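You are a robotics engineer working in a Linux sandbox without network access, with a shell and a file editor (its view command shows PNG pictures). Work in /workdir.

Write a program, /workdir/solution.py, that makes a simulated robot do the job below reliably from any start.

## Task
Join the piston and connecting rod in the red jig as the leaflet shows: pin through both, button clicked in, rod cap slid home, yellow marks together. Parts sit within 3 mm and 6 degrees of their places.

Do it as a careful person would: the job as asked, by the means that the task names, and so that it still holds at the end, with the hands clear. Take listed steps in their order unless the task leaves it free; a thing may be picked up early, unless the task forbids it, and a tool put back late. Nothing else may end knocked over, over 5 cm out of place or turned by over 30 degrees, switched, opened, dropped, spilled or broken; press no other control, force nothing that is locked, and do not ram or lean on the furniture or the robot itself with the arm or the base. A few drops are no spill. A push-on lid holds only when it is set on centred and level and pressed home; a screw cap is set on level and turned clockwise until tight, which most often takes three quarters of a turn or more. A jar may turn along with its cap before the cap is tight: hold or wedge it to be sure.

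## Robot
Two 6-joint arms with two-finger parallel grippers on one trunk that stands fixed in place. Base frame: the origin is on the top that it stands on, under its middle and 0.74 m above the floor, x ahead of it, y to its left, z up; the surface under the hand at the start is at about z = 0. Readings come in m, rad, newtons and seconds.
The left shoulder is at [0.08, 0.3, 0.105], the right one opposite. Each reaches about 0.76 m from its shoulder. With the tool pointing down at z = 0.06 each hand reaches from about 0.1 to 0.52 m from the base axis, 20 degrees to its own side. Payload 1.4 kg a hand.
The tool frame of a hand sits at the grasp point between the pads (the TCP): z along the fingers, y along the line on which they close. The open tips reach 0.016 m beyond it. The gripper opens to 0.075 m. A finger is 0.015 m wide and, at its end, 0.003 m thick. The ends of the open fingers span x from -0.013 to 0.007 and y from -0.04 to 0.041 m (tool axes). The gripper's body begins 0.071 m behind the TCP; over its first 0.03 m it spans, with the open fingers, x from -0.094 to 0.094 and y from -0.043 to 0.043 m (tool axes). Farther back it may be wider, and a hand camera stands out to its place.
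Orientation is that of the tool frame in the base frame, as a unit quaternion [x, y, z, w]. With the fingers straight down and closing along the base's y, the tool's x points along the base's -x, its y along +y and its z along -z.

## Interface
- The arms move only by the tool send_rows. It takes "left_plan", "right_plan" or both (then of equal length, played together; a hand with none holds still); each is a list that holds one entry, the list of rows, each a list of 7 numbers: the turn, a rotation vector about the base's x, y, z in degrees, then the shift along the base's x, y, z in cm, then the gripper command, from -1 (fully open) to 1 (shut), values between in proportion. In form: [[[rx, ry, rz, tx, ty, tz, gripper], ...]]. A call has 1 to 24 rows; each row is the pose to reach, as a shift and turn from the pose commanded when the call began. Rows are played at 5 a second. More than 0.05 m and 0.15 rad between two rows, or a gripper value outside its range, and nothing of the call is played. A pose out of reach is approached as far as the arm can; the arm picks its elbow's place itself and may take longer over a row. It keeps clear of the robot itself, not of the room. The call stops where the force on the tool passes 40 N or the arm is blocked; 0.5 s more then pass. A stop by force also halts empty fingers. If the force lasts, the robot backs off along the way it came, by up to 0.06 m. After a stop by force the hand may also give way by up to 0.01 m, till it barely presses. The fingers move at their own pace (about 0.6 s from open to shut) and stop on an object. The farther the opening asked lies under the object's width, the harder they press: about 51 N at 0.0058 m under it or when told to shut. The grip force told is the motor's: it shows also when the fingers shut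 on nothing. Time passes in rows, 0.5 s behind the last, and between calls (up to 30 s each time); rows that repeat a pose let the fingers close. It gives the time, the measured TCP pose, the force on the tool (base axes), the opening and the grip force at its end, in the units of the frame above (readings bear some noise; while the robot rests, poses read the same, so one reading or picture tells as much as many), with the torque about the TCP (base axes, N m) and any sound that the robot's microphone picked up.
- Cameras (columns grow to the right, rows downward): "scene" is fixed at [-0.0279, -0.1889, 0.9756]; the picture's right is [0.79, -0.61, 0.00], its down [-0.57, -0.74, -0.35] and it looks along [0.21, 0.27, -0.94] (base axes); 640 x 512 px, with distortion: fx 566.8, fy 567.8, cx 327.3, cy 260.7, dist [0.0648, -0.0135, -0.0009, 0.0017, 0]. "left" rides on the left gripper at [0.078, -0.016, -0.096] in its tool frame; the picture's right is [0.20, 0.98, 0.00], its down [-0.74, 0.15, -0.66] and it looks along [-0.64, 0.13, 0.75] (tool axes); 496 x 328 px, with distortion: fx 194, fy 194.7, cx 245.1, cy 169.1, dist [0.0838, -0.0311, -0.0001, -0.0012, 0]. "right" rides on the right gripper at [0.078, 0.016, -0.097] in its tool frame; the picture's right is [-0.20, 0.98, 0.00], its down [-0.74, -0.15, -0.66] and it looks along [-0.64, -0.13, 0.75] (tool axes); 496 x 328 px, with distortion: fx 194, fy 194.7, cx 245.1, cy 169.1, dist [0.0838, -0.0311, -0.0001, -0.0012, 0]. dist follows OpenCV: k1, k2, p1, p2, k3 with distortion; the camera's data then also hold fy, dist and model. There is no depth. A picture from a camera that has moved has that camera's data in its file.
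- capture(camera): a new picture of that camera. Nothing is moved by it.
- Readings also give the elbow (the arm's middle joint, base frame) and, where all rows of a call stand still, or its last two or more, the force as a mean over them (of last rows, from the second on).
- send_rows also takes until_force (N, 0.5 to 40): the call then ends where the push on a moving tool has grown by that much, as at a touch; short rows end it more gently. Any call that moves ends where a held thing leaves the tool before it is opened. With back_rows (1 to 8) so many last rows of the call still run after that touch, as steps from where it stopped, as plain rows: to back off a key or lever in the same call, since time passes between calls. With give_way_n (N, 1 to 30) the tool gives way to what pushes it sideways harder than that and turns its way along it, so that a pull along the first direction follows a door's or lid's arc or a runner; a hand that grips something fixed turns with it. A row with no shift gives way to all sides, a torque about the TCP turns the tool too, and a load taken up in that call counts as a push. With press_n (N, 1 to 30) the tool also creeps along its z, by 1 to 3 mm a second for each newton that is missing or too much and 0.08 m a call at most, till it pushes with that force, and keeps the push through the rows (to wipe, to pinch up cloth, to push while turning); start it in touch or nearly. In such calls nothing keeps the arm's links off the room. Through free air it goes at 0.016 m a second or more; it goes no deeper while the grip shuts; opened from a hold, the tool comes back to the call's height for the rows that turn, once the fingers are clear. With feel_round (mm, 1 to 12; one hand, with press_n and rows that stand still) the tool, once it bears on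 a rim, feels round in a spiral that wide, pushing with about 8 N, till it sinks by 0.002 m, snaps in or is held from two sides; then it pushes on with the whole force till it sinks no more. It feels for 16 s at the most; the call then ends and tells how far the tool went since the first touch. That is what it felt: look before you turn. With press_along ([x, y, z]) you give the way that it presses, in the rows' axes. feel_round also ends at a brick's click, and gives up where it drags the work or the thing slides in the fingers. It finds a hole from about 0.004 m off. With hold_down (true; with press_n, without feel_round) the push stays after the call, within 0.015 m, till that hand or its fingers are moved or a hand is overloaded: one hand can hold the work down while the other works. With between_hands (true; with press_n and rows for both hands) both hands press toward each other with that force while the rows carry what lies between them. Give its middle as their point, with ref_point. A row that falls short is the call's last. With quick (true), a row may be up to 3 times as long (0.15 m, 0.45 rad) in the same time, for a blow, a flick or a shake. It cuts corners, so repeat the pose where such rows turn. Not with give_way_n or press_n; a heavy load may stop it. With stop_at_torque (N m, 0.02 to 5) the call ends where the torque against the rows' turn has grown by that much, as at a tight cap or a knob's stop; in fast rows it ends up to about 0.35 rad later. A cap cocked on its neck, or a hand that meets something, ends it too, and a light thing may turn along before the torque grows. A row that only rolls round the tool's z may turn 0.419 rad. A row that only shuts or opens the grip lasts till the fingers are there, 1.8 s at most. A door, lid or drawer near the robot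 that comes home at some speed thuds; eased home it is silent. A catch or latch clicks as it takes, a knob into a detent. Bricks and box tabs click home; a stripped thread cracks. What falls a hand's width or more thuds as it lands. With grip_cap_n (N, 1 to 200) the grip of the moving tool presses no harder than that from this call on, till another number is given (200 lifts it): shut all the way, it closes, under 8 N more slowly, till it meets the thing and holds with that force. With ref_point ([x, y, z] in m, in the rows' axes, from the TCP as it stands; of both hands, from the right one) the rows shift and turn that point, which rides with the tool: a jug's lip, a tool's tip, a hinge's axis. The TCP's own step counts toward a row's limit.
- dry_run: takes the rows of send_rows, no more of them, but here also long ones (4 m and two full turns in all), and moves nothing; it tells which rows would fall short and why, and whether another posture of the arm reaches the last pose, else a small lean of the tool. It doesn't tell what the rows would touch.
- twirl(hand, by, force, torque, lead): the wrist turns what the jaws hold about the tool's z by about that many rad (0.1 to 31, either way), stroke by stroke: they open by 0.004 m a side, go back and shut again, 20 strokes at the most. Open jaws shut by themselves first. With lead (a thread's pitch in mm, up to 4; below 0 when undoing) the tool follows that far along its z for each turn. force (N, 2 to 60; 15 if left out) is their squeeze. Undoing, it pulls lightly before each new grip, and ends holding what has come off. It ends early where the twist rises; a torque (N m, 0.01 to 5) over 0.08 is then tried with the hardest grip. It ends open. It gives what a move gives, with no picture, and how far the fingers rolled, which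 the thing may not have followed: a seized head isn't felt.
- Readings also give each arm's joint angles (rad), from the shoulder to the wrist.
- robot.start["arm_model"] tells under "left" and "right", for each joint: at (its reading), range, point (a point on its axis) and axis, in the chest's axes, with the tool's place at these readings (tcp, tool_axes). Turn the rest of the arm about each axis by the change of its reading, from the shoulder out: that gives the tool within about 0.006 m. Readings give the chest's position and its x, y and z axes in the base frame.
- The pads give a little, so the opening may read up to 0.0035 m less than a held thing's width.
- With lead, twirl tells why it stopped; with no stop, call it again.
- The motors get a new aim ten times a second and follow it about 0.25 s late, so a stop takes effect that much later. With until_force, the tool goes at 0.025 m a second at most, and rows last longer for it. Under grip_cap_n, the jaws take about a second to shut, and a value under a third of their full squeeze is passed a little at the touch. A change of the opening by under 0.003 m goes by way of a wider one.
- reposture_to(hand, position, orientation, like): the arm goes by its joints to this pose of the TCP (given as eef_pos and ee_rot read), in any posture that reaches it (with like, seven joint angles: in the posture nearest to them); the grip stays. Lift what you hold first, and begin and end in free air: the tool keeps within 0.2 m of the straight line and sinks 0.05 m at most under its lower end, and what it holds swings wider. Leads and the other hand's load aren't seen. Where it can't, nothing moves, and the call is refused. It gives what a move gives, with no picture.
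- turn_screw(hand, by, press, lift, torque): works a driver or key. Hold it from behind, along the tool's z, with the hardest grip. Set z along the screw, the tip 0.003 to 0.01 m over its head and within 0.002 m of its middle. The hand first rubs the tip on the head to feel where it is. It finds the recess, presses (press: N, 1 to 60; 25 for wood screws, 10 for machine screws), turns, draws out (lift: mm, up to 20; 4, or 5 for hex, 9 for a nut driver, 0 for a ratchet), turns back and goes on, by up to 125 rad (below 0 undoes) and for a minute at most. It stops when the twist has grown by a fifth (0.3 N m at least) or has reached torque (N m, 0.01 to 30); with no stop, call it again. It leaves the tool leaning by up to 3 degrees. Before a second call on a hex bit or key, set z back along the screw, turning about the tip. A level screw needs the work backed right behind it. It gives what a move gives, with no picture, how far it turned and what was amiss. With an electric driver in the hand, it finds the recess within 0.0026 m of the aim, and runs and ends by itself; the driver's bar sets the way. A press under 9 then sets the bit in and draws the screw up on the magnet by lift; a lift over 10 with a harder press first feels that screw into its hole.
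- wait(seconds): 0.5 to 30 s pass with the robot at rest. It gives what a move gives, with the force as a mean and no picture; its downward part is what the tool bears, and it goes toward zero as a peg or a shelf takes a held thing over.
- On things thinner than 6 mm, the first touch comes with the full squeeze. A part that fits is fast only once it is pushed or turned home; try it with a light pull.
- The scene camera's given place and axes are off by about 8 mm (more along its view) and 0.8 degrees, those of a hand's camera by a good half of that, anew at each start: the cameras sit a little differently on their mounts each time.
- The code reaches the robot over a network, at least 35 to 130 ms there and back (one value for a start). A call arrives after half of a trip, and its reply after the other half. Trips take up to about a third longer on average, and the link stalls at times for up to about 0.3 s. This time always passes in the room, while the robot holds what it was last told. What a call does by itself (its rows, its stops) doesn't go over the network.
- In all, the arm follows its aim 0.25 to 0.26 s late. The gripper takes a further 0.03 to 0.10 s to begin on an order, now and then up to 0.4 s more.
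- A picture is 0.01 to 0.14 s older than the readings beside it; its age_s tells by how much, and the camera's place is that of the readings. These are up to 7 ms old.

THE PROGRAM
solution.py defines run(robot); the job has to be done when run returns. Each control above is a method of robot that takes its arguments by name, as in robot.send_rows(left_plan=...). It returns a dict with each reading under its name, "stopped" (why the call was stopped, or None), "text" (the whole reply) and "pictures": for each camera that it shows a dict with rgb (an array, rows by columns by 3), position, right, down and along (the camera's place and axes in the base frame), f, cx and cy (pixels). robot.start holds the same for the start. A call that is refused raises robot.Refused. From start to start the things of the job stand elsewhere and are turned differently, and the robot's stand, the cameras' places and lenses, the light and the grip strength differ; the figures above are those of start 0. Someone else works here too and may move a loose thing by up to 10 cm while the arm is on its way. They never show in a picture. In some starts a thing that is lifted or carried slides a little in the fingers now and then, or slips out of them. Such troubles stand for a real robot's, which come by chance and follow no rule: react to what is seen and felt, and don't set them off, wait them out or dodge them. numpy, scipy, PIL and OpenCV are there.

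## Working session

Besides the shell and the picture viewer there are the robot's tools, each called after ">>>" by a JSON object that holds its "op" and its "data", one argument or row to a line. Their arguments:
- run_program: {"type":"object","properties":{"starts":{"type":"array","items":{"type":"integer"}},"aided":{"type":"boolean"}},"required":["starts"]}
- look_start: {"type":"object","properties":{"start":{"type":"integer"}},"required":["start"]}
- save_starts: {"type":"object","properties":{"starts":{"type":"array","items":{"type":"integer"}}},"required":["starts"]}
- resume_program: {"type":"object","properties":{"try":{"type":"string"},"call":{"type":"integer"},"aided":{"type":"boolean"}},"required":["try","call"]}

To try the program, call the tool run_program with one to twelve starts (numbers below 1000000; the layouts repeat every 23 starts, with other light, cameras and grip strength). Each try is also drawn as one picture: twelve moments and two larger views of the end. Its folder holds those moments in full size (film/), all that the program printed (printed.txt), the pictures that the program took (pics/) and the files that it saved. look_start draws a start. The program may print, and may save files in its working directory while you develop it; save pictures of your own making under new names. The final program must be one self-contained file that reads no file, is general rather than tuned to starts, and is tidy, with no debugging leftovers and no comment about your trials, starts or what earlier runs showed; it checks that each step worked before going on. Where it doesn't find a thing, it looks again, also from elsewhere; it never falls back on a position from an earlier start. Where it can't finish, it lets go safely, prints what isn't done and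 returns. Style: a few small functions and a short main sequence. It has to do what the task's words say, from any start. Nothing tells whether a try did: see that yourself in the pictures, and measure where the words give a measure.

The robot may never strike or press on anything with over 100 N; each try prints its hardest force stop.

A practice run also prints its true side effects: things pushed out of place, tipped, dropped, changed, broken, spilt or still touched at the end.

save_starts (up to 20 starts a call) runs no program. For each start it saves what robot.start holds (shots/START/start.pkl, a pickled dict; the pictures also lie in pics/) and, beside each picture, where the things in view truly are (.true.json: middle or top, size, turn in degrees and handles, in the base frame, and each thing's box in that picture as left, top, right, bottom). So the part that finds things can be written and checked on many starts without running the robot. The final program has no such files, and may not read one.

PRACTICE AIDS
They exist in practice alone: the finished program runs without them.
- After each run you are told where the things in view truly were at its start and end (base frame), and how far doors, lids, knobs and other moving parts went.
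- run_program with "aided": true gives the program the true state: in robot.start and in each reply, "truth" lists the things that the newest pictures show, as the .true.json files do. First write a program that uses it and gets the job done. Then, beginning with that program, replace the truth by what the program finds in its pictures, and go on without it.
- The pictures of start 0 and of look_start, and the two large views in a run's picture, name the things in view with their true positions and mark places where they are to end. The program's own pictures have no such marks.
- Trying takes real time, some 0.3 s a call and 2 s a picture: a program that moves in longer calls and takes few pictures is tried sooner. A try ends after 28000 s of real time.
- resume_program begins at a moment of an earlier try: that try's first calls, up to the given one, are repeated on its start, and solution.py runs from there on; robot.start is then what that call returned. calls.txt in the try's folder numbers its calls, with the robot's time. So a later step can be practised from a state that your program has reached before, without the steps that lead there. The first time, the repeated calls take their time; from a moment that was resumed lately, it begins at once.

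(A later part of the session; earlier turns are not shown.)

```bash
cd /workdir/dev; cat p0*.py 2>/dev/null; cat p1_geo.py p2_models.py
```

```text
import collections
import contextlib
import functools
import itertools

import cv2
import numpy as np
from scipy.spatial import ConvexHull
from scipy.spatial.transform import Rotation

MM = 0.001
DEG = np.pi / 180
X, Y, Z = np.eye(3)
DICE = np.random.default_rng(0)


# ---------------------------------------------------------------- poses

def unit(v):
    v = np.asarray(v, float)
    return v / (np.linalg.norm(v, axis=-1, keepdims=True) + 1e-12)


def pose(place=(0, 0, 0), turn=(0, 0, 0)):
    """4x4 pose from a place and a rotation vector or matrix."""
    T = np.eye(4)
    turn = np.asarray(turn, float)
    T[:3, :3] = turn if turn.ndim == 2 else cv2.Rodrigues(turn)[0]
    T[:3, 3] = place
    return T


def spin(axis, degrees):
    return pose(turn=unit(axis) * degrees * DEG)


def inv(T):
    return pose(-T[:3, :3].T @ T[:3, 3], T[:3, :3].T)


def carry(T, points):
    return np.asarray(points) @ T[:3, :3].T + T[:3, 3]


def rotvec(R):
    sine = np.array([R[2, 1] - R[1, 2], R[0, 2] - R[2, 0], R[1, 0] - R[0, 1]]) / 2
    size, cosine = np.linalg.norm(sine), (R[0, 0] + R[1, 1] + R[2, 2] - 1) / 2
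    if cosine < -0.99:
        return Rotation.from_matrix(R[:3, :3]).as_rotvec()
    return sine * (np.arctan2(size, cosine) / size if size > 1e-9 else 1)


def gap(A, B):
    """Shift and turn, in the outer axes, that lead from pose A to pose B."""
    return np.r_[B[:3, 3] - A[:3, 3], rotvec(B[:3, :3] @ A[:3, :3].T)]


def moved(T, step):
    """Pose T after a shift and a turn about its own origin, in the outer axes."""
    turn = pose(turn=step[3:])[:3, :3] if len(step) > 3 else np.eye(3)
    return pose(T[:3, 3] + step[:3], turn @ T[:3, :3])


def angle(a, b):
    return np.arccos(np.clip(unit(a) @ unit(b), -1, 1)) / DEG


def turns(axis, angles, place=(0, 0, 0)):
    """Stack of poses that lie at a place and are turned about x, y or z."""
    T = np.zeros(np.shape(angles) + (4, 4)) + pose(place)
    i, j = (axis + 1) % 3, (axis + 2) % 3
    T[..., i, i] = T[..., j, j] = np.cos(angles)
    T[..., j, i] = np.sin(angles)
    T[..., i, j] = -T[..., j, i]
    return T


def spread(shift, turn, axes=np.eye(3)):
    """Covariance of a pose from its doubts along (mm) and about (degrees) some axes."""
    frame = np.kron(np.eye(2), axes[:3, :3])
    sigma = np.r_[np.ones(3) * shift * MM, np.ones(3) * turn * DEG]
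    return frame @ np.diag(sigma ** 2) @ frame.T


def lever(arm):
    """Turns the step of a body at one point into its step at the end of an arm from there."""
    return np.block([[np.eye(3), np.cross(np.eye(3), arm).T], [np.zeros((3, 3)), np.eye(3)]])


def swing(origin, T, shift, turn):
    """Covariance of a pose that rides on something that shifts and turns about an origin."""
    return lever(T[:3, 3] - origin) @ spread(shift, turn) @ lever(T[:3, 3] - origin).T


def raised(T, height):
    return T + np.outer((0, 0, height, 0), (0, 0, 0, 1))


# ---------------------------------------------------------------- shapes

RED, BLUE, BRASS, DARK, STEEL, METAL, PALE, PLAIN = range(8)


class Shape:
    """Union of convex solids (corners, paint) and painted marks (outline, normals, paint), given in mm."""

    def __init__(self, solids, marks=(), step=2.0, creases=True):
        hulls = [ConvexHull(np.asarray(points, float) * MM) for points, _ in solids]
        planes = [np.unique(hull.equations.round(6), axis=0) for hull in hulls]
        self.planes = np.vstack(planes)
        self.first = np.cumsum([0] + [len(p) for p in planes[:-1]])
        self.points = np.vstack([hull.points for hull in hulls])
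        self.middle = (self.points.min(axis=0) + self.points.max(axis=0)) / 2
        self.radius = np.linalg.norm(self.points - self.middle, axis=1).max()
        rows = [self.solid_edges(hull, paint, step * MM) for hull, (_, paint) in zip(hulls, solids)]
        rows += [self.mark_edges(line, normal, paint, step * MM) for line, normal, paint in marks]
        rows = np.vstack(rows)
        self.at, self.along, self.out, self.face_a, self.face_b = np.split(rows[:, :15], 5, axis=1)
        self.sharp, self.painted = (rows[:, 15] > 0) & creases, rows[:, 15] > 1
        self.paint = rows[:, 16].astype(int)
        self.skin, self.skin_normal = self.surface(hulls)

    def surface(self, hulls, count=500):
        """Points strewn over the outside, and their normals."""
        corners = np.vstack([hull.points[hull.simplices] for hull in hulls])
        normals = np.vstack([hull.equations[:, :3] for hull in hulls])
        areas = np.linalg.norm(np.cross(corners[:, 1] - corners[:, 0], corners[:, 2] - corners[:, 0]), axis=1)
        dice = np.random.default_rng(0)
        chosen = dice.choice(len(areas), count, p=areas / areas.sum())
        points = np.einsum("ij,ijk->ik", dice.dirichlet((1, 1, 1), count), corners[chosen])
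        outside = self.distance(points + 0.2 * MM * normals[chosen]) > 0
        return points[outside], normals[chosen][outside]

    def distance(self, points):
        """Signed distance from the shape; beside its edges, a little less."""
        if len(points) > 4000:
            return np.concatenate([self.distance(half) for half in np.array_split(points, 2)])
        heights = points @ self.planes[:, :3].T + self.planes[:, 3]
        return np.maximum.reduceat(heights, self.first, axis=1).min(axis=1)

    def solid_edges(self, hull, paint, step):
        rows = []
        for i, j in np.ndindex(hull.neighbors.shape):
            k = hull.neighbors[i, j]
            a, b = hull.equations[[i, k], :3]
            if k > i and a @ b < 0.9999:
                p, q = hull.points[np.delete(hull.simplices[i], j)]
                count = max(1, round(np.linalg.norm(q - p) / step))
                rest = [*unit(q - p), *unit(a + b), *a, *b, a @ b < 0.85, paint]
                rows += [[*(p + (q - p) * (n + 0.5) / count), *rest] for n in range(count)]
        rows = np.array(rows)
        at, a, b = rows[:, :3], rows[:, 9:12], rows[:, 12:15]
        solid = [self.distance(at + 0.2 * MM * way) < 0 for way in (a + b, a - b, b - a)]
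        crease = solid[0] & (solid[1] != solid[2])
        return rows[crease | ~(solid[0] | solid[1] | solid[2])]

    @staticmethod
    def mark_edges(line, normal, paint, step):
        """The paint lies to the left of the line, seen from outside."""
        line = np.asarray(line, float) * MM
        normal = np.broadcast_to(normal, line.shape)
        rows = []
        for p, q, a, b in zip(line, line[1:], normal, normal[1:]):
            count = max(1, round(np.linalg.norm(q - p) / step))
            face = unit(a + b)
            rest = [*unit(q - p), *unit(np.cross(q - p, face)), *face, *face, 2, paint]
            rows += [[*(p + (q - p) * (n + 0.5) / count), *rest] for n in range(count)]
        return np.array(rows)

    def hides(self, eye, points, growth=-0.25 * MM):
        """Which of the points lie behind the shape, seen from the eye."""
        if len(points) > 4000:
            return np.concatenate([self.hides(eye, half, growth) for half in np.array_split(points, 2)])
        hidden = np.linalg.norm(np.cross(unit(points - eye), self.middle - eye), axis=1) < self.radius + 2 * MM
        normals = self.planes[:, :3].astype(np.float32)
        height = (normals @ eye + self.planes[:, 3] - growth).astype(np.float32)
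        slope = (points[hidden] - eye).astype(np.float32) @ normals.T
        slope[slope == 0] = 1e-12
        reach = -height / slope
        enter = np.maximum.reduceat(np.where(slope < 0, reach, 0), self.first, axis=1)
        leave = np.minimum.reduceat(np.where(slope > 0, reach, 1), self.first, axis=1)
        hidden[hidden] = (enter < np.minimum(leave, 1)).any(axis=1)
        return hidden


def box(xs, ys, zs):
    return np.array(list(itertools.product(xs, ys, zs)), float)


def arc(radius, start=0, end=360, count=24, middle=(0, 0)):
    turn = np.linspace(start, end, count + 1) * DEG
    return np.c_[np.cos(turn), np.sin(turn)] * radius + middle


def level(outline, z):
    return np.c_[outline, np.full(len(outline), z)]


def prism(outline, *heights):
    return np.vstack([level(outline, z) for z in heights])


def lathe(*profile, count=24, middle=(0, 0)):
    return np.vstack([level(arc(radius, count=count, middle=middle)[1:], z) for radius, z in profile])


def ring(inner, outer, start, end, heights, count, middle=(0, 0)):
    a, b = arc(inner, start, end, count, middle), arc(outer, start, end, count, middle)
    return [prism(np.vstack([a[i:i + 2], b[i:i + 2]]), *heights) for i in range(count)]


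def rectangle(xs, ys):
    return np.array([(xs[i], ys[j]) for i, j in ((0, 0), (1, 0), (1, 1), (0, 1), (0, 0))], float)


def mirrored(points, axis=1):
    return [points, points * np.where(np.arange(3) == axis, -1, 1)]


def on_x(points):
    """Lays a body that was built along z along x."""
    return np.asarray(points)[..., [2, 0, 1]]


# ---------------------------------------------------------------- the things, in mm

def painted(paint, *solids):
    return [(solid, paint) for solid in solids]


def yellow_mark(xs):
    return level(rectangle(xs, (-36.5, -26.1)), 10), Z, BRASS


def jig_shape():
    """x runs from the block's face at the cradle to the far end of the rails."""
    plate = np.vstack([prism(arc(6, a, a + 90, 3, middle), 0, 5.9) for a, middle in
                       ((0, (222.6, 51.7)), (90, (-79.8, 51.7)), (180, (-79.8, -51.7)), (270, (222.6, -51.7)))])
    return Shape(painted(PLAIN, plate)
                 + painted(STEEL, *mirrored(box((88.4, 208), (40.3, 45.7), (40.3, 46.9))))
                 + painted(RED, box((0, 208), (-45.5, 45.5), (5.9, 40.3)), box((-65.4, -4.3), (-31.6, 31.6), (5.9, 12)),
                           box((-65.7, -58.3), (-19.8, 19.8), (12, 37.6)),
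                           *mirrored(box((-40.6, -10.9), (17.3, 25.8), (12, 26.1)))), step=3)


def cradle_shape():
    return Shape(painted(PLAIN, box((-48.5, 48.5), (-41.5, 41.5), (0, 6)))
                 + painted(BLUE, box((-30.5, 30), (-35, 35), (6, 12)), box((-30.5, -22.5), (-21, 21), (12, 40)),
                           *mirrored(box((-8, 21), (22, 32), (12, 20)))), step=4)


def sockets_shape():
    return Shape([(box((-60, 60), (-24, 24), (0, 6)), PLAIN), (box((-43, 43), (-16.5, 16.5), (6, 20.2)), BLUE)],
                 [(level(arc(10, count=12, middle=(x, 0)), 20.2), Z, PLAIN) for x in (-25, 25)], step=4)


def leaflet_shape():
    """x runs along its foot, y away from the reader."""
    return Shape(painted(PALE, np.vstack([box((-210, 210), (0, 3), [0]), box((-210, 210), (135, 138), [265])])), step=12)


def piston_shape():
    """The origin is in the middle of the bore; x points out of the skirt, z out of the open end of the bore."""
    def band(x, start, end, count):
        line = arc(38.4, start, end, count)
        return on_x(level(line, x)), on_x(level(line / 38.4, 0))

    solids = painted(STEEL, on_x(lathe((38.4, -27.4), (38.4, -15.6), count=36)),
                     *(on_x(wall) for a in (0, 180) for wall in ring(34.9, 38.4, a - 41, a + 41, (-15.6, 22.2), 5)),
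                     *mirrored(box((-15.6, 16.2), (-15.8, 15.8), (10.45, 28)), 2),
                     *mirrored(box((-15.6, 15.7), (-29, 29), (21.5, 25.4)), 2))
    solids += painted(BRASS, lathe((11.5, -28), (11.5, -37), count=12))
    marks = [(level(arc(10.25), 28), Z, PLAIN), (*band(-26.2, 360, 0, 36), DARK), (*band(-17.2, 0, 360, 36), DARK)]
    for a in (0, 180):
        sides = band(-8.5, a - 30.4, a + 30.4, 6), band(18.2, a + 30.4, a - 30.4, 6), band(-8.5, a - 30.4, a, 0)
        marks.append((*(np.vstack(rows) for rows in zip(*sides)), DARK))
    return Shape(solids, marks)


def rod_shape():
    """The origin is in the eye; x points to the studs, z out of the marked side."""
    return Shape(painted(DARK, lathe((14.15, -10), (14.15, 10)),
                         prism([(12, -7.45), (12, 7.45), (99.2, 11.4), (99.2, -11.4)], -7, 7),
                         prism([(99.2, -11.4), (99.2, 11.4), (116.1, 25.1), (116.1, -25.1)], -7, 7),
                         *ring(21, 26.2, 90, 270, (-10, 10), 8, (139.1, 0)),
                         *mirrored(box((117.9, 139.1), (20.8, 37.6), (-10, 10))),
                         *mirrored(on_x(lathe((3.5, 139.1), (3.5, 171), count=12, middle=(30.8, 0))))),
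                 [(level(arc(9.9), 10), Z, PLAIN), yellow_mark((127.1, 137.4))])


def cap_shape():
    """The origin is in the split face; x points to the arch, z out of the marked side."""
    holes = [(on_x(level(arc(4.4, count=12, middle=(y, 0)), x)), way * X, PLAIN)
             for y in (-31, 31) for x, way in ((0, -1), (20.5, 1))]
    return Shape(painted(DARK, *ring(21.05, 27, -90, 90, (-9.9, 9.9), 10), *ring(27, 30.8, -54, 54, (-7, 7), 6),
                         *mirrored(box((0, 20.5), (21.1, 38), (-9.9, 9.9)))), holes + [yellow_mark((2, 12.5))], step=1.5)


def pin_shape():
    return Shape(painted(STEEL, lathe((8.15, -24), (9.4, -22.75), (9.4, 22.75), (8.15, 24))),
                 [(level(arc(5.25), 24), Z, DARK), (level(arc(5.25)[::-1], -24), -Z, DARK)], step=1.5)


def button_shape():
    """The stem points down."""
    return Shape(painted(BRASS, lathe((11.5, -2.5), (11.5, 6.5), (6, 7.3)), lathe((8.25, -7.5), (9.5, -6.25), (9.5, -2.5))),
                 step=1.2)


# In the tool frame: the middle of the pads, and a finger's sections as z, least x, most x and thickness.
PAD = np.array([1.5, 0, 11]) * MM
FINGER = np.array([(16, -3.6, 6.5, 2.6), (9.7, -10, 7.1, 3.8), (-11, -24.8, 8.3, 6.2), (-45, -42, 11.3, 17)])


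@functools.cache
def fingers_shape(width, with_roots):
    sections = [box((low, high), (width / 2, width / 2 + thick), [z]) for z, low, high, thick in FINGER]
    solids = [solid for pair in zip(sections, sections[1:]) for solid in mirrored(np.vstack(pair))]
    root = np.vstack([sections[2], box((-70, 14), (width / 2, width / 2 + 30), (-50, -70))])
    return Shape(painted(DARK, *solids, *mirrored(root) * with_roots), creases=False)


def fixtures_shape():
    """The mast with its head and the plates under the arms, in the base frame."""
    return Shape(painted(PLAIN, lathe((52, 0), (52, 50), (36, 55), (36, 100), count=12, middle=(-8, 0)),
                         np.vstack([lathe((26, 90), count=8, middle=(-12, 0)), lathe((30, 640), count=8, middle=(-250, 0))]),
                         box((-330, -170), (-70, 70), (600, 760)), *mirrored(box((22, 98), (198, 402), (0, 8)))), step=200)


def backdrop_shape():
    """The wall and the cartons along it, from the jig's row."""
    return Shape(painted(PLAIN, box((-1500, 1500), (395, 600), (0, 900)), box((-1500, 1500), (300, 400), (0, 90))), step=2000)


def resting(shape, ways):
    """Poses on the bench from a list of attitudes, each with its turns about the vertical."""
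    return np.array([pose((0, 0, -carry(T, shape.points)[:, 2].min())) @ spin(Z, yaw) @ T for T, yaws in ways for yaw in yaws])


def around(step):
    return range(0, 360, step)


class Kind:
    """A shape, the ways in which it rests on the bench and a blob of paint (place and size, mm) to spot it by."""

    def __init__(self, shape, paint, heart, size, rests, sure=0.45, blur=0.3):
        self.shape, self.paint, self.size, self.sure, self.blur = shape, paint, size * MM, sure, blur
        self.rests = resting(shape, rests)
        self.hearts = np.array([(*carry(T, np.array(heart) * MM)[:2], 0.88 * carry(T, shape.points)[:, 2].max())
                                for T in self.rests])


FLAT = np.eye(4)
KINDS = {
    "jig": Kind(jig_shape(), RED, (95, 0, 40), 90, [(FLAT, range(-170, -9, 4))], 0.4),
    "cradle": Kind(cradle_shape(), BLUE, (0, 0, 0), 60, [(FLAT, [0])], 0.25, 1.5),
    "sockets": Kind(sockets_shape(), BLUE, (0, 0, 0), 40, [(FLAT, [0])], 0.25, 1.0),
    "leaflet": Kind(leaflet_shape(), PALE, (0, 0, 0), 0, [(FLAT, [0])], 0.4, 3.0),
    "piston": Kind(piston_shape(), METAL, (-4, 0, 8), 60,
                   [(spin(X, roll), around(20)) for roll in (-30, 0, 30, 90, -90)] + [(spin(Y, 90), around(30))], 0.37),
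    "rod": Kind(rod_shape(), BRASS, (132, -31, 10), 10, [(FLAT, around(5))], 0.38),
    "pin": Kind(pin_shape(), METAL, (0, 0, 0), 19, [(FLAT, [0]), (spin(Y, 90), range(0, 180, 15))]),
    "button": Kind(button_shape(), BRASS, (0, 0, 2), 20,
                   [(FLAT, [0]), (spin(Y, 180), [0]), (spin(Y, 90), around(30)), (spin(Y, 62), around(30))]),
    "cap": Kind(cap_shape(), BRASS, (7, -31, 10), 10, [(FLAT, around(10))], 0.38),
}
PARTS = ("piston", "rod", "pin", "button", "cap")
FIXTURES, BACKDROP = fixtures_shape(), backdrop_shape()
```

```bash
cd /workdir/dev; cat p3_vision.py
```

```text
# ---------------------------------------------------------------- pictures

def ramp(value, low, high):
    return np.clip((value - low) / (high - low), 0, 1)


def sample(image, pixels):
    """Bilinear reading of an image at an (n, m, 2) array of pixels."""
    return cv2.remap(image, pixels.astype(np.float32), None, cv2.INTER_LINEAR, borderMode=cv2.BORDER_REPLICATE)


class View:
    """An undistorted picture, the pose of its camera and what is known to stand in its way."""

    def __init__(self, picture):
        self.focal = np.array([picture["f"], picture.get("fy", picture["f"])])
        self.centre = np.array([picture["cx"], picture["cy"]])
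        self.size = np.array(picture["rgb"].shape[1::-1])
        K = np.array([[self.focal[0], 0, self.centre[0]], [0, self.focal[1], self.centre[1]], [0, 0, 1]])
        dist = np.asarray(picture.get("dist", np.zeros(5)), float)
        source = cv2.initUndistortRectifyMap(K, dist, None, K, tuple(self.size), cv2.CV_32FC2)[0]
        self.rgb = cv2.remap(picture["rgb"].astype(np.float32), source, None, cv2.INTER_CUBIC).clip(0, 255)
        self.open = ((source > 1) & (source < self.size - 2)).all(axis=2).astype(np.uint8)
        axes = np.array([picture["right"], picture["down"], picture["along"]]).T
        self.T = pose(picture["position"], Rotation.from_matrix(axes).as_matrix())
        self.screens = []

    def project(self, points):
        local = carry(inv(self.T), points)
        return local[..., :2] / np.maximum(local[..., 2:], 0.005) * self.focal + self.centre

    def rays(self, pixels):
        flat = (np.asarray(pixels) - self.centre) / self.focal
        return unit(np.concatenate([flat, np.ones_like(flat[..., :1])], axis=-1) @ self.T[:3, :3].T)

    def ground(self, pixels, height):
        rays = self.rays(pixels)
        return self.T[:3, 3] + rays * (height - self.T[2, 3]) / np.minimum(rays[..., 2:], -0.01)

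    def scale(self, point):
        """Pixels to the metre at a point."""
        return self.focal[0] / max((point - self.T[:3, 3]) @ self.T[:3, 2], 0.02)

    def cover(self, balls):
        for ball in balls[(balls[:, :3] - self.T[:3, 3]) @ self.T[:3, 2] > 0.05]:
            middle = self.project(ball[:3]).clip(-9999, 9999).astype(int)
            cv2.circle(self.open, middle.tolist(), int((ball[3] + 0.012) * self.scale(ball[:3])), 0, -1)

    def shows(self, points, itself=None):
        """Which points are in the picture and behind nothing that is known."""
        pixels = self.project(points).round()
        seen = ((pixels >= 0) & (pixels < self.size)).all(axis=1) & ((points - self.T[:3, 3]) @ self.T[:3, 2] > 0.02)
        seen[seen] = self.open[pixels[seen, 1].astype(int), pixels[seen, 0].astype(int)] > 0
        for shape, T in self.screens:
            if shape is not itself and seen.any():
                back = inv(T)
                seen[seen] = ~shape.hides(carry(back, self.T[:3, 3]), carry(back, points[seen]), 0.8 * MM)
        return seen

    def bench_colours(self):
        """Samples of the bare bench in front of the arms."""
        grid = box(np.linspace(0.05, 0.45, 30), np.linspace(-0.5, 0.5, 75), [0])
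        grid = np.vstack([grid[self.shows(grid)], grid[:1]])
        colours = sample(self.rgb, self.project(grid)[None])[0] + 1
        tint = np.log(colours[:, :2] / colours[:, 1:])
        return colours[(np.abs(tint - (0.12, 0.25)) < 0.22).all(axis=1) & (colours[:, 1] > 0.6 * np.median(colours[:, 1]))]

    def balance(self, bench):
        """Scales the colours by those of the bench and maps how much each pixel is like each paint."""
        self.colour = (self.rgb / bench).astype(np.float32)
        r, g, b = cv2.split(np.log(cv2.GaussianBlur(self.colour, (0, 0), 0.6) + 0.06))
        light, warm, yellow = (r + g + b) / 3, r - g, g - b
        red = ramp(warm, 0.3, 0.8) * ramp(yellow, 0.25, 0.05)
        blue = ramp(yellow, -0.4, -0.65) * ramp(warm, -0.15, -0.35)
        brass = ramp(yellow, 0.15, 0.5) * ramp(warm, 0.45, 0.3)
        dark = ramp(light, -0.3, -0.8) * (1 - np.maximum(np.maximum(red, blue), brass))
        steel = ramp(yellow, -0.05, -0.2) * (1 - np.maximum(red, blue))
        pale = ramp(light, -0.15, 0.15) * ramp(yellow, -0.03, -0.13)
        self.paints = np.stack([red, blue, brass, dark, steel, np.maximum(steel, dark), pale, np.zeros_like(red)])
        return self


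class Outline:
    """The edge points of a shape at pose T that a view shows."""

    def __init__(self, view, shape, T, most=400):
        eye = carry(inv(T), view.T[:3, 3])
        sight = unit(eye - shape.at)
        a, b = (np.einsum("ij,ij->i", sight, face) for face in (shape.face_a, shape.face_b))
        rim = (a > 0) != (b > 0)
        chosen = np.flatnonzero((rim | shape.sharp & (np.minimum(a, b) > 0.12))
                                & (np.abs(np.einsum("ij,ij->i", sight, shape.along)) < 0.93))
        chosen = chosen[np.linspace(0, len(chosen) - 1, min(len(chosen), int(1.5 * most))).astype(int)]
        chosen = chosen[~shape.hides(eye, shape.at[chosen])]
        self.whole = len(chosen)
        self.index = chosen = chosen[view.shows(carry(T, shape.at[chosen]), shape)]
        self.local, self.paint = shape.at[chosen], shape.paint[chosen]
        facing = np.where((a > b)[:, None], shape.face_a, shape.face_b)[chosen]
        mirrors_bench = (self.paint == STEEL) & (facing @ T[2, :3] < 0.3)
        self.bounds = (rim | shape.painted)[chosen] & (self.paint != PLAIN) & ~mirrors_bench
        self.pixels = view.project(carry(T, self.local))
        along, out = (view.project(carry(T, self.local + 0.2 * MM * way[chosen])) - self.pixels
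                      for way in (shape.along, shape.out))
        normal = unit(along) @ np.array([[0, 1], [-1, 0]])
        self.normal = normal * np.where(np.einsum("ij,ij->i", normal, out) < 0, -1, 1)[:, None]

    def share(self):
        return len(self.index) / max(self.whole, 1)

    def rate(self, view, pixels, span):
        """How well the outline suits the picture at each of a stack of placings, looking a span to either side."""
        inner, outer = pixels - span * self.normal, pixels + span * self.normal
        a, b = sample(view.colour, inner), sample(view.colour, outer)
        contrast = np.linalg.norm(a - b, axis=2) / ((a + b).mean(axis=2) / 2 + 0.25)
        merit = 0.5 * contrast ** 2 / (contrast ** 2 + 0.2 ** 2)
        for paint in np.unique(self.paint[self.bounds]):
            rows = self.bounds & (self.paint == paint)
            merit[:, rows] += 0.5 * (sample(view.paints[paint], inner[:, rows]) - sample(view.paints[paint], outer[:, rows]))
        return (merit * sample(view.open, pixels)).sum(axis=1) / (0.7 * len(self.index) + 0.3 * self.whole)

    def match(self, view, reach):
        """Seeks the picture's edge along each normal; gives its offset in pixels and its strength."""
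        offsets = np.arange(-reach - 2, reach + 2.1, 0.5)
        spots = self.pixels[:, None] + offsets[:, None] * self.normal[:, None]
        aside = 0.8 * (self.normal @ np.array([[0, 1], [-1, 0]]))[:, None]
        colours = sum(sample(view.colour, spots + k * aside) for k in (-1, 0, 1)) / 3
        slope = np.linalg.norm(colours[:, 4:-2] - colours[:, 2:-4], axis=2)
        before, here, after = slope[:, :-2], slope[:, 1:-1], slope[:, 2:]
        contrast = here / (colours[:, 4:-4].mean(axis=2) + 0.25)
        strength = contrast ** 2 / (contrast ** 2 + 0.07 ** 2) * ((here >= before) & (here > after))
        for paint in np.unique(self.paint[self.bounds]):
            rows = self.bounds & (self.paint == paint)
            like = sample(view.paints[paint], spots[rows])
            strength[rows] *= 0.5 + 0.5 * np.clip(2 * (like[:, 1:-7] - like[:, 7:-1]), -0.7, 1)
        best = np.argmax(strength * np.exp(-(offsets[4:-4] / reach) ** 2), axis=1)
        before, here, after, strength = (v[np.arange(len(best)), best] for v in (before, here, after, strength))
        finer = 0.25 * (after - before) / np.maximum(2 * here - before - after, 1e-6)
        return offsets[4:-4][best] + finer.clip(-0.25, 0.25), strength

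    def slopes(self, view, T):
        """How far each point moves along its normal for each of the six steps of moved(T, step)."""
        points = carry(T, self.local)
        local = carry(inv(view.T), points)
        pull = self.normal * view.focal / local[:, 2:]
        pull = np.c_[pull, -(pull * local[:, :2]).sum(axis=1) / local[:, 2]] @ view.T[:3, :3].T
        return np.c_[pull, np.cross(points - T[:3, 3], pull)]


class Fit:
    """The pose of a shape, fitted to a view's edges from a start; doubt is the covariance of the guess."""

    def __init__(self, view, shape, guess, doubt, start, reaches=(4, 3, 2, 1.5)):
        self.T, firm = start, np.linalg.inv(doubt + 1e-10 * np.eye(6))
        self.score = self.shown = self.merit = self.surprise = 0.0
        for reach in reaches:
            line = Outline(view, shape, self.T)
            if len(line.index) < 12:
                return
            (offset, strength), slopes = line.match(view, reach), line.slopes(view, self.T)
            miss = offset
            for scale in np.array([0.6, 0.4, 0.25, 0.25]) * reach:
                weights = strength / (1 + (miss / scale) ** 2) ** 2
                self.weight = slopes.T @ (slopes * weights[:, None])
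                step = np.linalg.solve(self.weight + firm, slopes.T @ (weights * offset) + firm @ gap(self.T, guess))
                miss = offset - slopes @ step
            self.T = moved(self.T, step)
        self.score = np.mean(strength * np.exp(-(miss / 0.8) ** 2))
        self.shown = len(line.index) / line.whole
        step = gap(guess, self.T)
        self.pull, self.surprise = (self.weight + firm) @ step, step @ firm @ step
        self.merit = self.score * (0.5 + 0.5 * self.shown) - 0.002 * self.surprise


def locate(view, shape, guess, doubt, tries=3):
    """The best fit near a guess; the wider the doubt, the more starts are tried."""
    line, starts = Outline(view, shape, guess, 120), [guess]
    if len(line.index) > 11:
        slopes = line.slopes(view, guess)
        wide = np.sqrt(np.einsum("ij,jk,ik", slopes, doubt, slopes) / len(slopes))
        if wide > 1.2:
            span = np.clip(wide / 4, 1.5, 6)
            steps = DICE.multivariate_normal(np.zeros(6), 1.5 * doubt, int(min(5000, 60 * wide ** 2)), check_valid="ignore")
            points = carry(guess, line.local)
            points = points + steps[:, None, :3] + np.cross(steps[:, None, 3:], points - guess[:3, 3])
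            best = np.argsort(-line.rate(view, view.project(points), span))[:tries]
            starts += [moved(guess, step) for step in steps[best]]
    reaches = (4, 3, 2, 1.5) if len(starts) == 1 else (2 * span + 2, span + 2, 3, 2, 1.5)
    return max((Fit(view, shape, guess, doubt, start, reaches) for start in starts), key=lambda fit: fit.merit)


def blobs(view, kind, near, radius, count):
    """Pixels within a radius of a place where a blob of the kind's paint and size stands out on the bench."""
    grid = np.stack(np.meshgrid(*(np.arange(0, n, 2) for n in view.size)), axis=-1)
    points = view.ground(grid, kind.hearts[0, 2])
    far = np.linalg.norm(points - view.T[:3, 3], axis=2)
    inside = (np.linalg.norm(points[..., :2] - near[:2], axis=2) < radius) & (far < 0.003 * view.focal[0] + 0.3)
    if not inside.any():
        return []
    bare = np.ones(inside.shape, np.float32)
    bare[inside] = view.shows(view.ground(grid[inside], 0), kind.shape)
    bare = cv2.resize(cv2.erode(bare, np.ones((3, 3))), tuple(view.size))
    size = max(1.2, 0.3 * kind.size * view.focal[0] / np.median(far[inside]))
    paint = view.paints[kind.paint] * view.open * (0.35 + 0.65 * bare)
    strength = cv2.GaussianBlur(paint, (0, 0), size) - 0.7 * cv2.GaussianBlur(paint, (0, 0), 2.5 * size)
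    peaks = (strength == cv2.dilate(strength, np.ones((5, 5)))) & (strength > 0.03)
    strength = cv2.dilate(strength * peaks, np.ones((2, 2)))[::2, ::2][inside]
    order = np.argsort(-strength)[:np.count_nonzero(strength)]
    return grid[inside][order[view.shows(points[inside][order], kind.shape)][:count]]


def resting_doubt(name, T, shift=6, yaw=8):
    doubt = spread((shift, shift, 0.3), (1, 1, yaw) if name in PARTS else (0.1, 0.1, yaw))
    return doubt + spread(0, (18 if name == "piston" else 0, 0, 0), T)


def search(view, name, near, radius, count=3):
    """Fits of a thing that rests on the bench within a radius of a place, the best first."""
    kind, fits = KINDS[name], []
    for pixel in blobs(view, kind, near, radius, count):
        rated = []
        for rest, heart in zip(kind.rests, kind.hearts):
            T = moved(rest, view.ground(pixel, heart[2]) - heart)
            line, scale = Outline(view, kind.shape, T, 100), view.scale(T[:3, 3])
            if len(line.index) > max(11, 0.35 * line.whole):
                span = np.clip(0.07 * kind.size * scale, 1.5, 6)
                shifts = box(*[np.linspace(-1, 1, 9) * (0.35 * kind.size + 2 * MM)] * 2, [0])
                merits = line.rate(view, view.project(carry(T, line.local) + shifts[:, None]), span)
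                rated.append((merits.max(), moved(T, shifts[merits.argmax()]), span))
        found = [Fit(view, kind.shape, T, resting_doubt(name, T) + swing(view.T[:3, 3], T, 1.5, 0.4), T,
                     (2 * span + 2, span + 2, 3, 2, 1.5))
                 for _, T, span in sorted(rated, key=lambda row: -row[0])[:6]]
        fits += sorted(found, key=lambda fit: -fit.merit)[:1]
    return sorted(fits, key=lambda fit: -fit.merit)
```

```bash
cd /workdir/dev; cat p4_kin.py p5_belief.py p6_arm.py
```

```text
# ---------------------------------------------------------------- the arms' build

JOINTS = [0, 1, 3, 4, 5, 6]
LEAST = np.array([-2.583, -1.536, 0.45, -1.536, 0.035, -2.059])
MOST = np.array([3.019, 2.059, 3.054, 1.536, 3.107, 2.059])
UPPER, FORE, FORE_LIFT, KNUCKLE = 0.264, 0.245, 0.060, 0.0741
TOOL = pose((0.166, 0, -0.044), [(0, 0, 1), (0, 1, 0), (-1, 0, 0)])


def links(side, q):
    """Poses of the six links and the tool for joint angles q; side is 1 for the left arm, -1 for the right."""
    q = np.moveaxis(q, -1, 0)
    steps = (turns(2, -side * q[0], (0.06, 0.3 * side, 0.105)), turns(1, q[1], (0.02, 0, 0)),
             turns(1, q[2] - np.pi / 2, (0, 0, UPPER)), turns(1, q[3], (FORE, 0, FORE_LIFT)),
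             turns(2, side * (q[4] - np.pi / 2), (KNUCKLE, 0, 0)), turns(0, -side * q[5]), TOOL)
    return list(itertools.accumulate(steps, np.matmul))


def jacobian(side, q):
    frames = links(side, q)
    axes = np.array([sign * T[:3, k] for T, k, sign in zip(frames, (2, 1, 1, 1, 2, 0), (-side, 1, 1, 1, side, -side))])
    return np.vstack([np.cross(axes, [frames[6][:3, 3] - T[:3, 3] for T in frames[:6]]).T, axes.T])


def joints_for(side, tools):
    """Joint angles for a stack of tool poses; NaN where the arm is too short."""
    wrist = tools @ inv(TOOL)
    x, y, z = np.moveaxis(wrist[..., :3, 3] - (0.06, 0.3 * side, 0.105), -1, 0)
    bearing = np.arctan2(y, x)
    R = turns(2, -bearing) @ wrist
    pitch = np.pi / 2 - np.arctan2(R[..., 0, 0], -R[..., 2, 0])
    out, up = np.hypot(x, y) - 0.02 - KNUCKLE * np.cos(pitch), z + KNUCKLE * np.sin(pitch)
    far, fore = np.hypot(out, up), np.hypot(FORE, FORE_LIFT)
    with np.errstate(invalid="ignore"):
        shoulder = np.arctan2(out, up) - np.arccos((UPPER ** 2 + far ** 2 - fore ** 2) / (2 * UPPER * far))
        elbow = np.arccos((far ** 2 - UPPER ** 2 - fore ** 2) / (2 * UPPER * fore)) + np.arctan2(FORE_LIFT, FORE)
    return np.stack([-side * bearing, shoulder, elbow, pitch - shoulder - elbow + np.pi / 2,
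                     np.pi / 2 + side * np.arcsin(R[..., 1, 0].clip(-1, 1)),
                     side * np.arctan2(R[..., 1, 2], R[..., 1, 1])], axis=-1)


def beads(start, end, count):
    """A row of balls, each x, y, z and radius, from mm."""
    return np.linspace(start, end, count) * MM


LINK_BALLS = [beads((0, 0, -70, 45), (10, 0, 0, 48), 3),
              np.vstack([beads((0, 0, 40, 42), (0, 0, 190, 36), 5), beads((0, 0, 225, 48), (0, 0, 264, 50), 2)]),
              np.vstack([beads((25, 0, 30, 48), (60, 0, 60, 42), 2), beads((100, 0, 60, 32), (215, 0, 60, 32), 4)]),
              np.vstack([beads((0, 0, 0, 42), (40, 0, 45, 36), 2), beads((74, 0, 50, 38), (74, 0, 15, 38), 2)]),
              beads((0, 0, 0, 40), (60, 0, 0, 36), 3)]


def finger_balls():
    rows = [beads((-48, 9, -44, 9), (-64, 10, -52, 9), 2), beads((-80, 12, -61, 11), (0, 15, -58, 14), 5)]
    for z in (15.7, 10, 4, -3, -11, -21, -33, -45):
        low, high, thick = (np.interp(-z, -FINGER[:, 0], FINGER[:, k]) for k in (1, 2, 3))
        r = thick / 2
        rows.append(beads((low + r, r, min(z, 16 - r), r), (high - r, r, min(z, 16 - r), r), 3 + (z < 12)))
    return np.vstack(rows)


FINGER_BALLS = finger_balls()


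def hand_balls(side, width):
    """The fingers, the gripper's body and the camera on its stalk, in the tool frame."""
    finger = FINGER_BALLS + (0, width / 2, 0, 0)
    body = [beads((-78, y, -86, 19), (-8, y, -86, 19), 4) for y in (-28, 0, 28)]
    camera = beads((-5, -3 * side, -118, 12), (60, -13 * side, -110, 12), 4), beads(*[(85, -17 * side, -104, 21)] * 2, 1)
    return np.vstack([finger, finger * (1, -1, 1, 1), *body, *camera])


def part_balls(name):
    points = KINDS[name].shape.at
    return np.pad(points[::len(points) // 50], ((0, 0), (0, 1)), constant_values=2 * MM)


def place_balls(T, balls):
    """Balls that ride on a stack of poses."""
    centres = balls[:, :3] @ np.swapaxes(T[..., :3, :3], -1, -2) + T[..., None, :3, 3]
    return np.concatenate([centres, np.broadcast_to(balls[:, 3:], centres.shape[:-1] + (1,))], axis=-1)


def arm_balls(side, q, in_hand):
    frames = links(side, q)
    return np.concatenate([*map(place_balls, frames, LINK_BALLS), place_balls(frames[6], in_hand)], axis=-2)


# ---------------------------------------------------------------- belief

def nudged(value, step):
    return moved(value, step) if value.ndim == 2 else value + step


class Belief:
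    """Kalman filter over named poses and vectors. A function of the means gives any pose that depends on them."""

    def __init__(self):
        self.mean, self.slots, self.cov = {}, {}, np.zeros((0, 0))

    def put(self, name, value, doubt, slopes=0):
        """Sets a value; slopes tell how it depends on what was believed before."""
        known = len(self.cov)
        slot = self.slots.setdefault(name, np.arange(known, known + len(doubt)))
        change = np.eye(max(known, slot[-1] + 1), known)
        change[slot] = slopes
        self.mean[name], self.cov = value, change @ self.cov @ change.T
        self.cov[np.ix_(slot, slot)] += doubt

    def linearise(self, function):
        T, slopes = function(self.mean), np.zeros((6, len(self.cov)))
        for name, value in self.mean.items():
            def change(step):
                return gap(T, function({**self.mean, name: nudged(value, step * 1e-5)})) / 1e-5

            slot = self.slots[name]
            if np.abs(change(np.sqrt(np.arange(2, len(slot) + 2)))).max() > 1e-7:
                slopes[:, slot] = np.array([change(step) for step in np.eye(len(slot))]).T
        return T, slopes

    def derive(self, name, function, doubt):
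        T, slopes = self.linearise(function)
        self.put(name, T, doubt, slopes)

    def loosen(self, name, doubt):
        self.cov[np.ix_(self.slots[name], self.slots[name])] += doubt

    def update(self, slopes, weight, pull, blur):
        """Takes in a measurement in information form, made no sharper than the covariance blur."""
        soften = np.linalg.inv(np.eye(6) + weight @ blur)
        weight, pull, cross = soften @ weight, soften @ pull, self.cov @ slopes.T
        gain = cross @ np.linalg.inv(np.eye(6) + weight @ slopes @ cross)
        step, self.cov = gain @ pull, self.cov - gain @ weight @ cross.T
        self.cov = (self.cov + self.cov.T) / 2
        self.mean = {name: nudged(value, step[self.slots[name]]) for name, value in self.mean.items()}


# ---------------------------------------------------------------- one arm

class Setback(Exception):
    """A move or a step did not work out."""


STIFFNESS = np.array([80, 80, 80, 10, 10, 10.0])
FRICTION = np.array([7, 18, 20, 21, 16, 14]) * 1e-3
SUBSETS = np.array(list(itertools.product((0, 1), repeat=6)))[1:, None]

# How the true joints differ from their readings, as mean and doubt: a fixed offset, a sag under the hand's
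# weight and some play for each, then the lean of the arm's foot.
FAULTS = np.array([(0, 0.017)] * 6 + [(0, 0), (0.025, 0.02), (0, 0.025), (0.12, 0.04), (0.11, 0.04), (0.05, 0.05)]
                  + [(-0.002, 0.002)] * 6 + [(0, 0.005)] * 2)
DRIFT = spread(1.2, 0.3)
FOLDED = np.array([0, -0.62, 1.78, 1.35, np.pi / 2, 0])


def reading(reply, name):
    return pose(reply[f"{name}_eef_pos"], Rotation.from_quat(reply[f"{name}_ee_rot"]).as_matrix())


def eased(count):
    return (1 - np.cos(np.linspace(0, np.pi, count + 1)[1:, None])) / 2


class Arm:
    """Drives the soft joints of one arm: each is aimed past its goal by as much as friction holds it back."""

    def __init__(self, robot, name, belief):
        self.robot, self.name, self.belief, self.side = robot, name, belief, 1 if name == "left" else -1
        self.clicks, self.opening, self.held, self.weight, self.finger_fits = 0, 0.075, None, 0.0, 0
        self.read(robot.start)
        self.mount = inv(links(self.side, self.q)[6]) @ View(robot.start["pictures"][name]).T
        self.aim, self.seen_at, self.heading = self.q.copy(), self.q.copy(), np.zeros(6)
        self.friction, self.bias, self.rest = FRICTION.copy(), np.zeros(6), FOLDED
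        belief.put(name, FAULTS[:, 0], np.diag(FAULTS[:, 1] ** 2))
        belief.put(f"{name} drift", np.zeros(6), DRIFT)
        belief.put(f"{name} camera", self.mount, spread((3, 3, 7), 0.4, self.mount))

    def read(self, reply):
        """Takes the joints' readings, sharpened by the tool's pose, which is told in finer steps."""
        q, scale = np.array(reply[f"{self.name}_joint angles"])[JOINTS], np.array([6, 6, 6, 1, 1, 1])
        slopes = jacobian(self.side, q) * scale[:, None]
        miss = gap(links(self.side, q)[6], reading(reply, self.name)) * scale
        self.q = q + np.linalg.solve(slopes.T @ slopes + np.eye(6), slopes.T @ miss)
        self.width = reply[f"{self.name}_gripper_width"]
        self.clicks += "click" in reply["text"]

    def kinship(self, q):
        """How much of the error that is left over at the last look still holds at q."""
        return np.exp(-np.sum((q - self.seen_at) ** 2) / (2 * 0.35 ** 2))

    def model(self, q):
        """The true pose of the tool at readings q, as a function of the belief."""
        slopes, kinship = jacobian(self.side, q), self.kinship(q)
        reach = -(slopes[:3] + np.cross(slopes[3:].T, -0.1 * links(self.side, q)[6][:3, 2]).T)[2]
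        foot, terms = pose((0.06, 0.3 * self.side, 0)), np.array([np.ones(6), reach, self.heading])

        def tool(mean):
            faults = mean[self.name]
            T = links(self.side, q + (faults[:18].reshape(3, 6) * terms).sum(axis=0))[6]
            return moved(foot @ pose(turn=(*faults[18:], 0)) @ inv(foot) @ T, kinship * mean[f"{self.name} drift"])
        return tool

    def tool(self, q=None):
        return self.model(self.q if q is None else q)(self.belief.mean)

    def age_drift(self):
        name, kinship = f"{self.name} drift", self.kinship(self.q)
        slopes = kinship * np.eye(len(self.belief.cov))[self.belief.slots[name]]
        self.belief.put(name, kinship * self.belief.mean[name], (1 - kinship ** 2) * DRIFT + 0.01 * DRIFT, slopes)
        self.seen_at = self.q.copy()

    def true(self, q):
        return q + self.belief.mean[self.name][:6]

    def readings(self, tools):
        """Roughly the readings for a stack of true tool poses."""
        return joints_for(self.side, tools) - self.belief.mean[self.name][:6]

    def joints(self, T):
        """The readings at which the tool truly has pose T."""
        q = joints_for(self.side, T)
        for _ in range(2):
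            if np.isnan(q).any():
                raise Setback("out of reach")
            q = joints_for(self.side, T @ inv(self.tool(q)) @ links(self.side, q)[6])
        if not (slack(q) > 0.03):
            raise Setback("out of reach")
        return q

    def send(self, aims):
        """Plays the aims as rows, with more rows between them where they lie too far apart."""
        tools = [links(self.side, self.aim)[6]]
        for start, end in zip([self.aim, *aims], np.clip(aims, LEAST + 0.04, MOST - 0.04)):
            step = gap(tools[-1], links(self.side, end)[6])
            count = 1 + int(max(np.linalg.norm(step[:3]) / 0.04, np.linalg.norm(step[3:]) / 0.125))
            tools += list(links(self.side, np.linspace(start, end, count + 1)[1:])[6])
        self.aim = end
        for k in range(0, len(tools) - 1, 24):
            steps = [gap(tools[k], T) for T in tools[k + 1:k + 25]]
            rows = [[*(step[3:] / DEG), *(100 * step[:3]), float(np.clip(1 - self.opening / 0.0375, -1, 1))] for step in steps]
            reply = self.robot.send_rows(**{f"{self.name}_plan": [rows]})
            self.read(reply)
            if reply["stopped"] or any("out of reach" in key for key in reply):
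                self.rest_aim()
                raise Setback(f"the {self.name} arm was held up: {reply['stopped'] or 'out of reach'}")

    def rest_aim(self):
        """After a stop it is open what the motors aim at, so they are told anew to stay where they are."""
        self.aim = self.q.copy()
        T = links(self.side, self.q)[6]
        with contextlib.suppress(self.robot.Refused):
            self.read(self.robot.reposture_to(hand=self.name, position=T[:3, 3].tolist(), like=np.insert(self.q, 2, 0).tolist(),
                                              orientation=Rotation.from_matrix(T[:3, :3]).as_quat().tolist()))

    def load(self, q, force=0, point=None):
        """How far the aim must lie past q for the hand to carry its load and push with a force at a point."""
        slopes = lever(0 * Z if point is None else point - self.tool(q)[:3, 3]) @ jacobian(self.side, q)
        return slopes[:3].T @ (force + self.weight * Z) / STIFFNESS

    def follow(self, path, force=0, learn=False):
        """Moves along a path of readings; a slow move in free air teaches the joints' friction."""
        start, last, aim, aims = self.q, self.q, self.q + self.bias, []
        for q in path:
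            going = np.abs(q - last) > 0.0015
            self.heading = np.where(going, np.sign(q - last), self.heading)
            last = np.where(going, q, last)
            aim = np.where(going, q + self.bias + self.friction * self.heading, aim)
            aims.append(aim + self.load(q, force))
        self.send(aims + aims[-1:])
        if learn:
            short = np.where(last != start, last - self.q, 0).clip(-0.012, 0.012)
            self.bias = self.bias + 0.2 * short
            self.friction = np.clip(self.friction + 0.2 * short * self.heading, 0.5 * FRICTION, 2 * FRICTION)

    def sweep(self, postures):
        """Goes through postures on straight lines of the joints, easing into each."""
        path = [self.q]
        for q in postures:
            path += list(path[-1] + (q - path[-1]) * eased(3 + int(np.abs(q - path[-1]).max() / 0.085)))
        self.follow(path[1:])

    def glide(self, T, speed=0.04, force=None):
        """Goes to a pose on a straight line; a force, be it nil, is given for a move in touch with something."""
        start = self.tool()
        step = gap(start, T)
        count = 3 + int(max(np.linalg.norm(step[:3]) / (0.2 * speed), np.linalg.norm(step[3:]) / 0.06))
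        path = [self.joints(moved(start, step * share)) for share in eased(count)]
        self.follow(path, 0 if force is None else force, force is None)

    def settle(self, T, point, within=0.8 * MM, length=0.03, force=None):
        """Nudges as few joints as will do until the tool has pose T, judged at a point; turns count by a length."""
        for _ in range(4):
            weigh = np.diag([1, 1, 0.5, length, length, length]) @ lever(point - self.tool()[:3, 3])
            miss, slopes = weigh @ gap(self.tool(), T), weigh @ jacobian(self.side, self.q) * SUBSETS
            if np.linalg.norm(miss) < within:
                return
            steps = np.linalg.pinv(slopes) @ miss
            left = np.einsum("ijk,ik->ij", slopes, steps) - miss
            best = np.argmin((left ** 2).sum(axis=1) + 0.0025 ** 2 * (slopes ** 2).sum(axis=(1, 2)))
            self.follow(self.q + steps[best] * eased(4), 0 if force is None else force, force is None)

    def press(self, force, point):
        """Bears on what the hand touches at a point with a growing force, and eases off again."""
        push = self.load(self.q, force, point)
        push = push + self.friction * np.tanh(push / self.friction)
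        self.send(self.q + self.bias + push * np.r_[np.linspace(0.2, 1, 7), 1, 1, 1][:, None])
        self.send(np.linspace(self.aim, self.q + self.bias, 4)[1:])

    def grip(self, opening):
        """Opens or shuts the fingers with the arm at ease."""
        self.opening, self.weight = opening, 0.0
        self.send([self.q + self.bias] * 5)


def slack(q):
    """How far the joints are from their ends."""
    return np.nan_to_num(np.minimum(q - LEAST, MOST - q).min(axis=-1), nan=-1)
```

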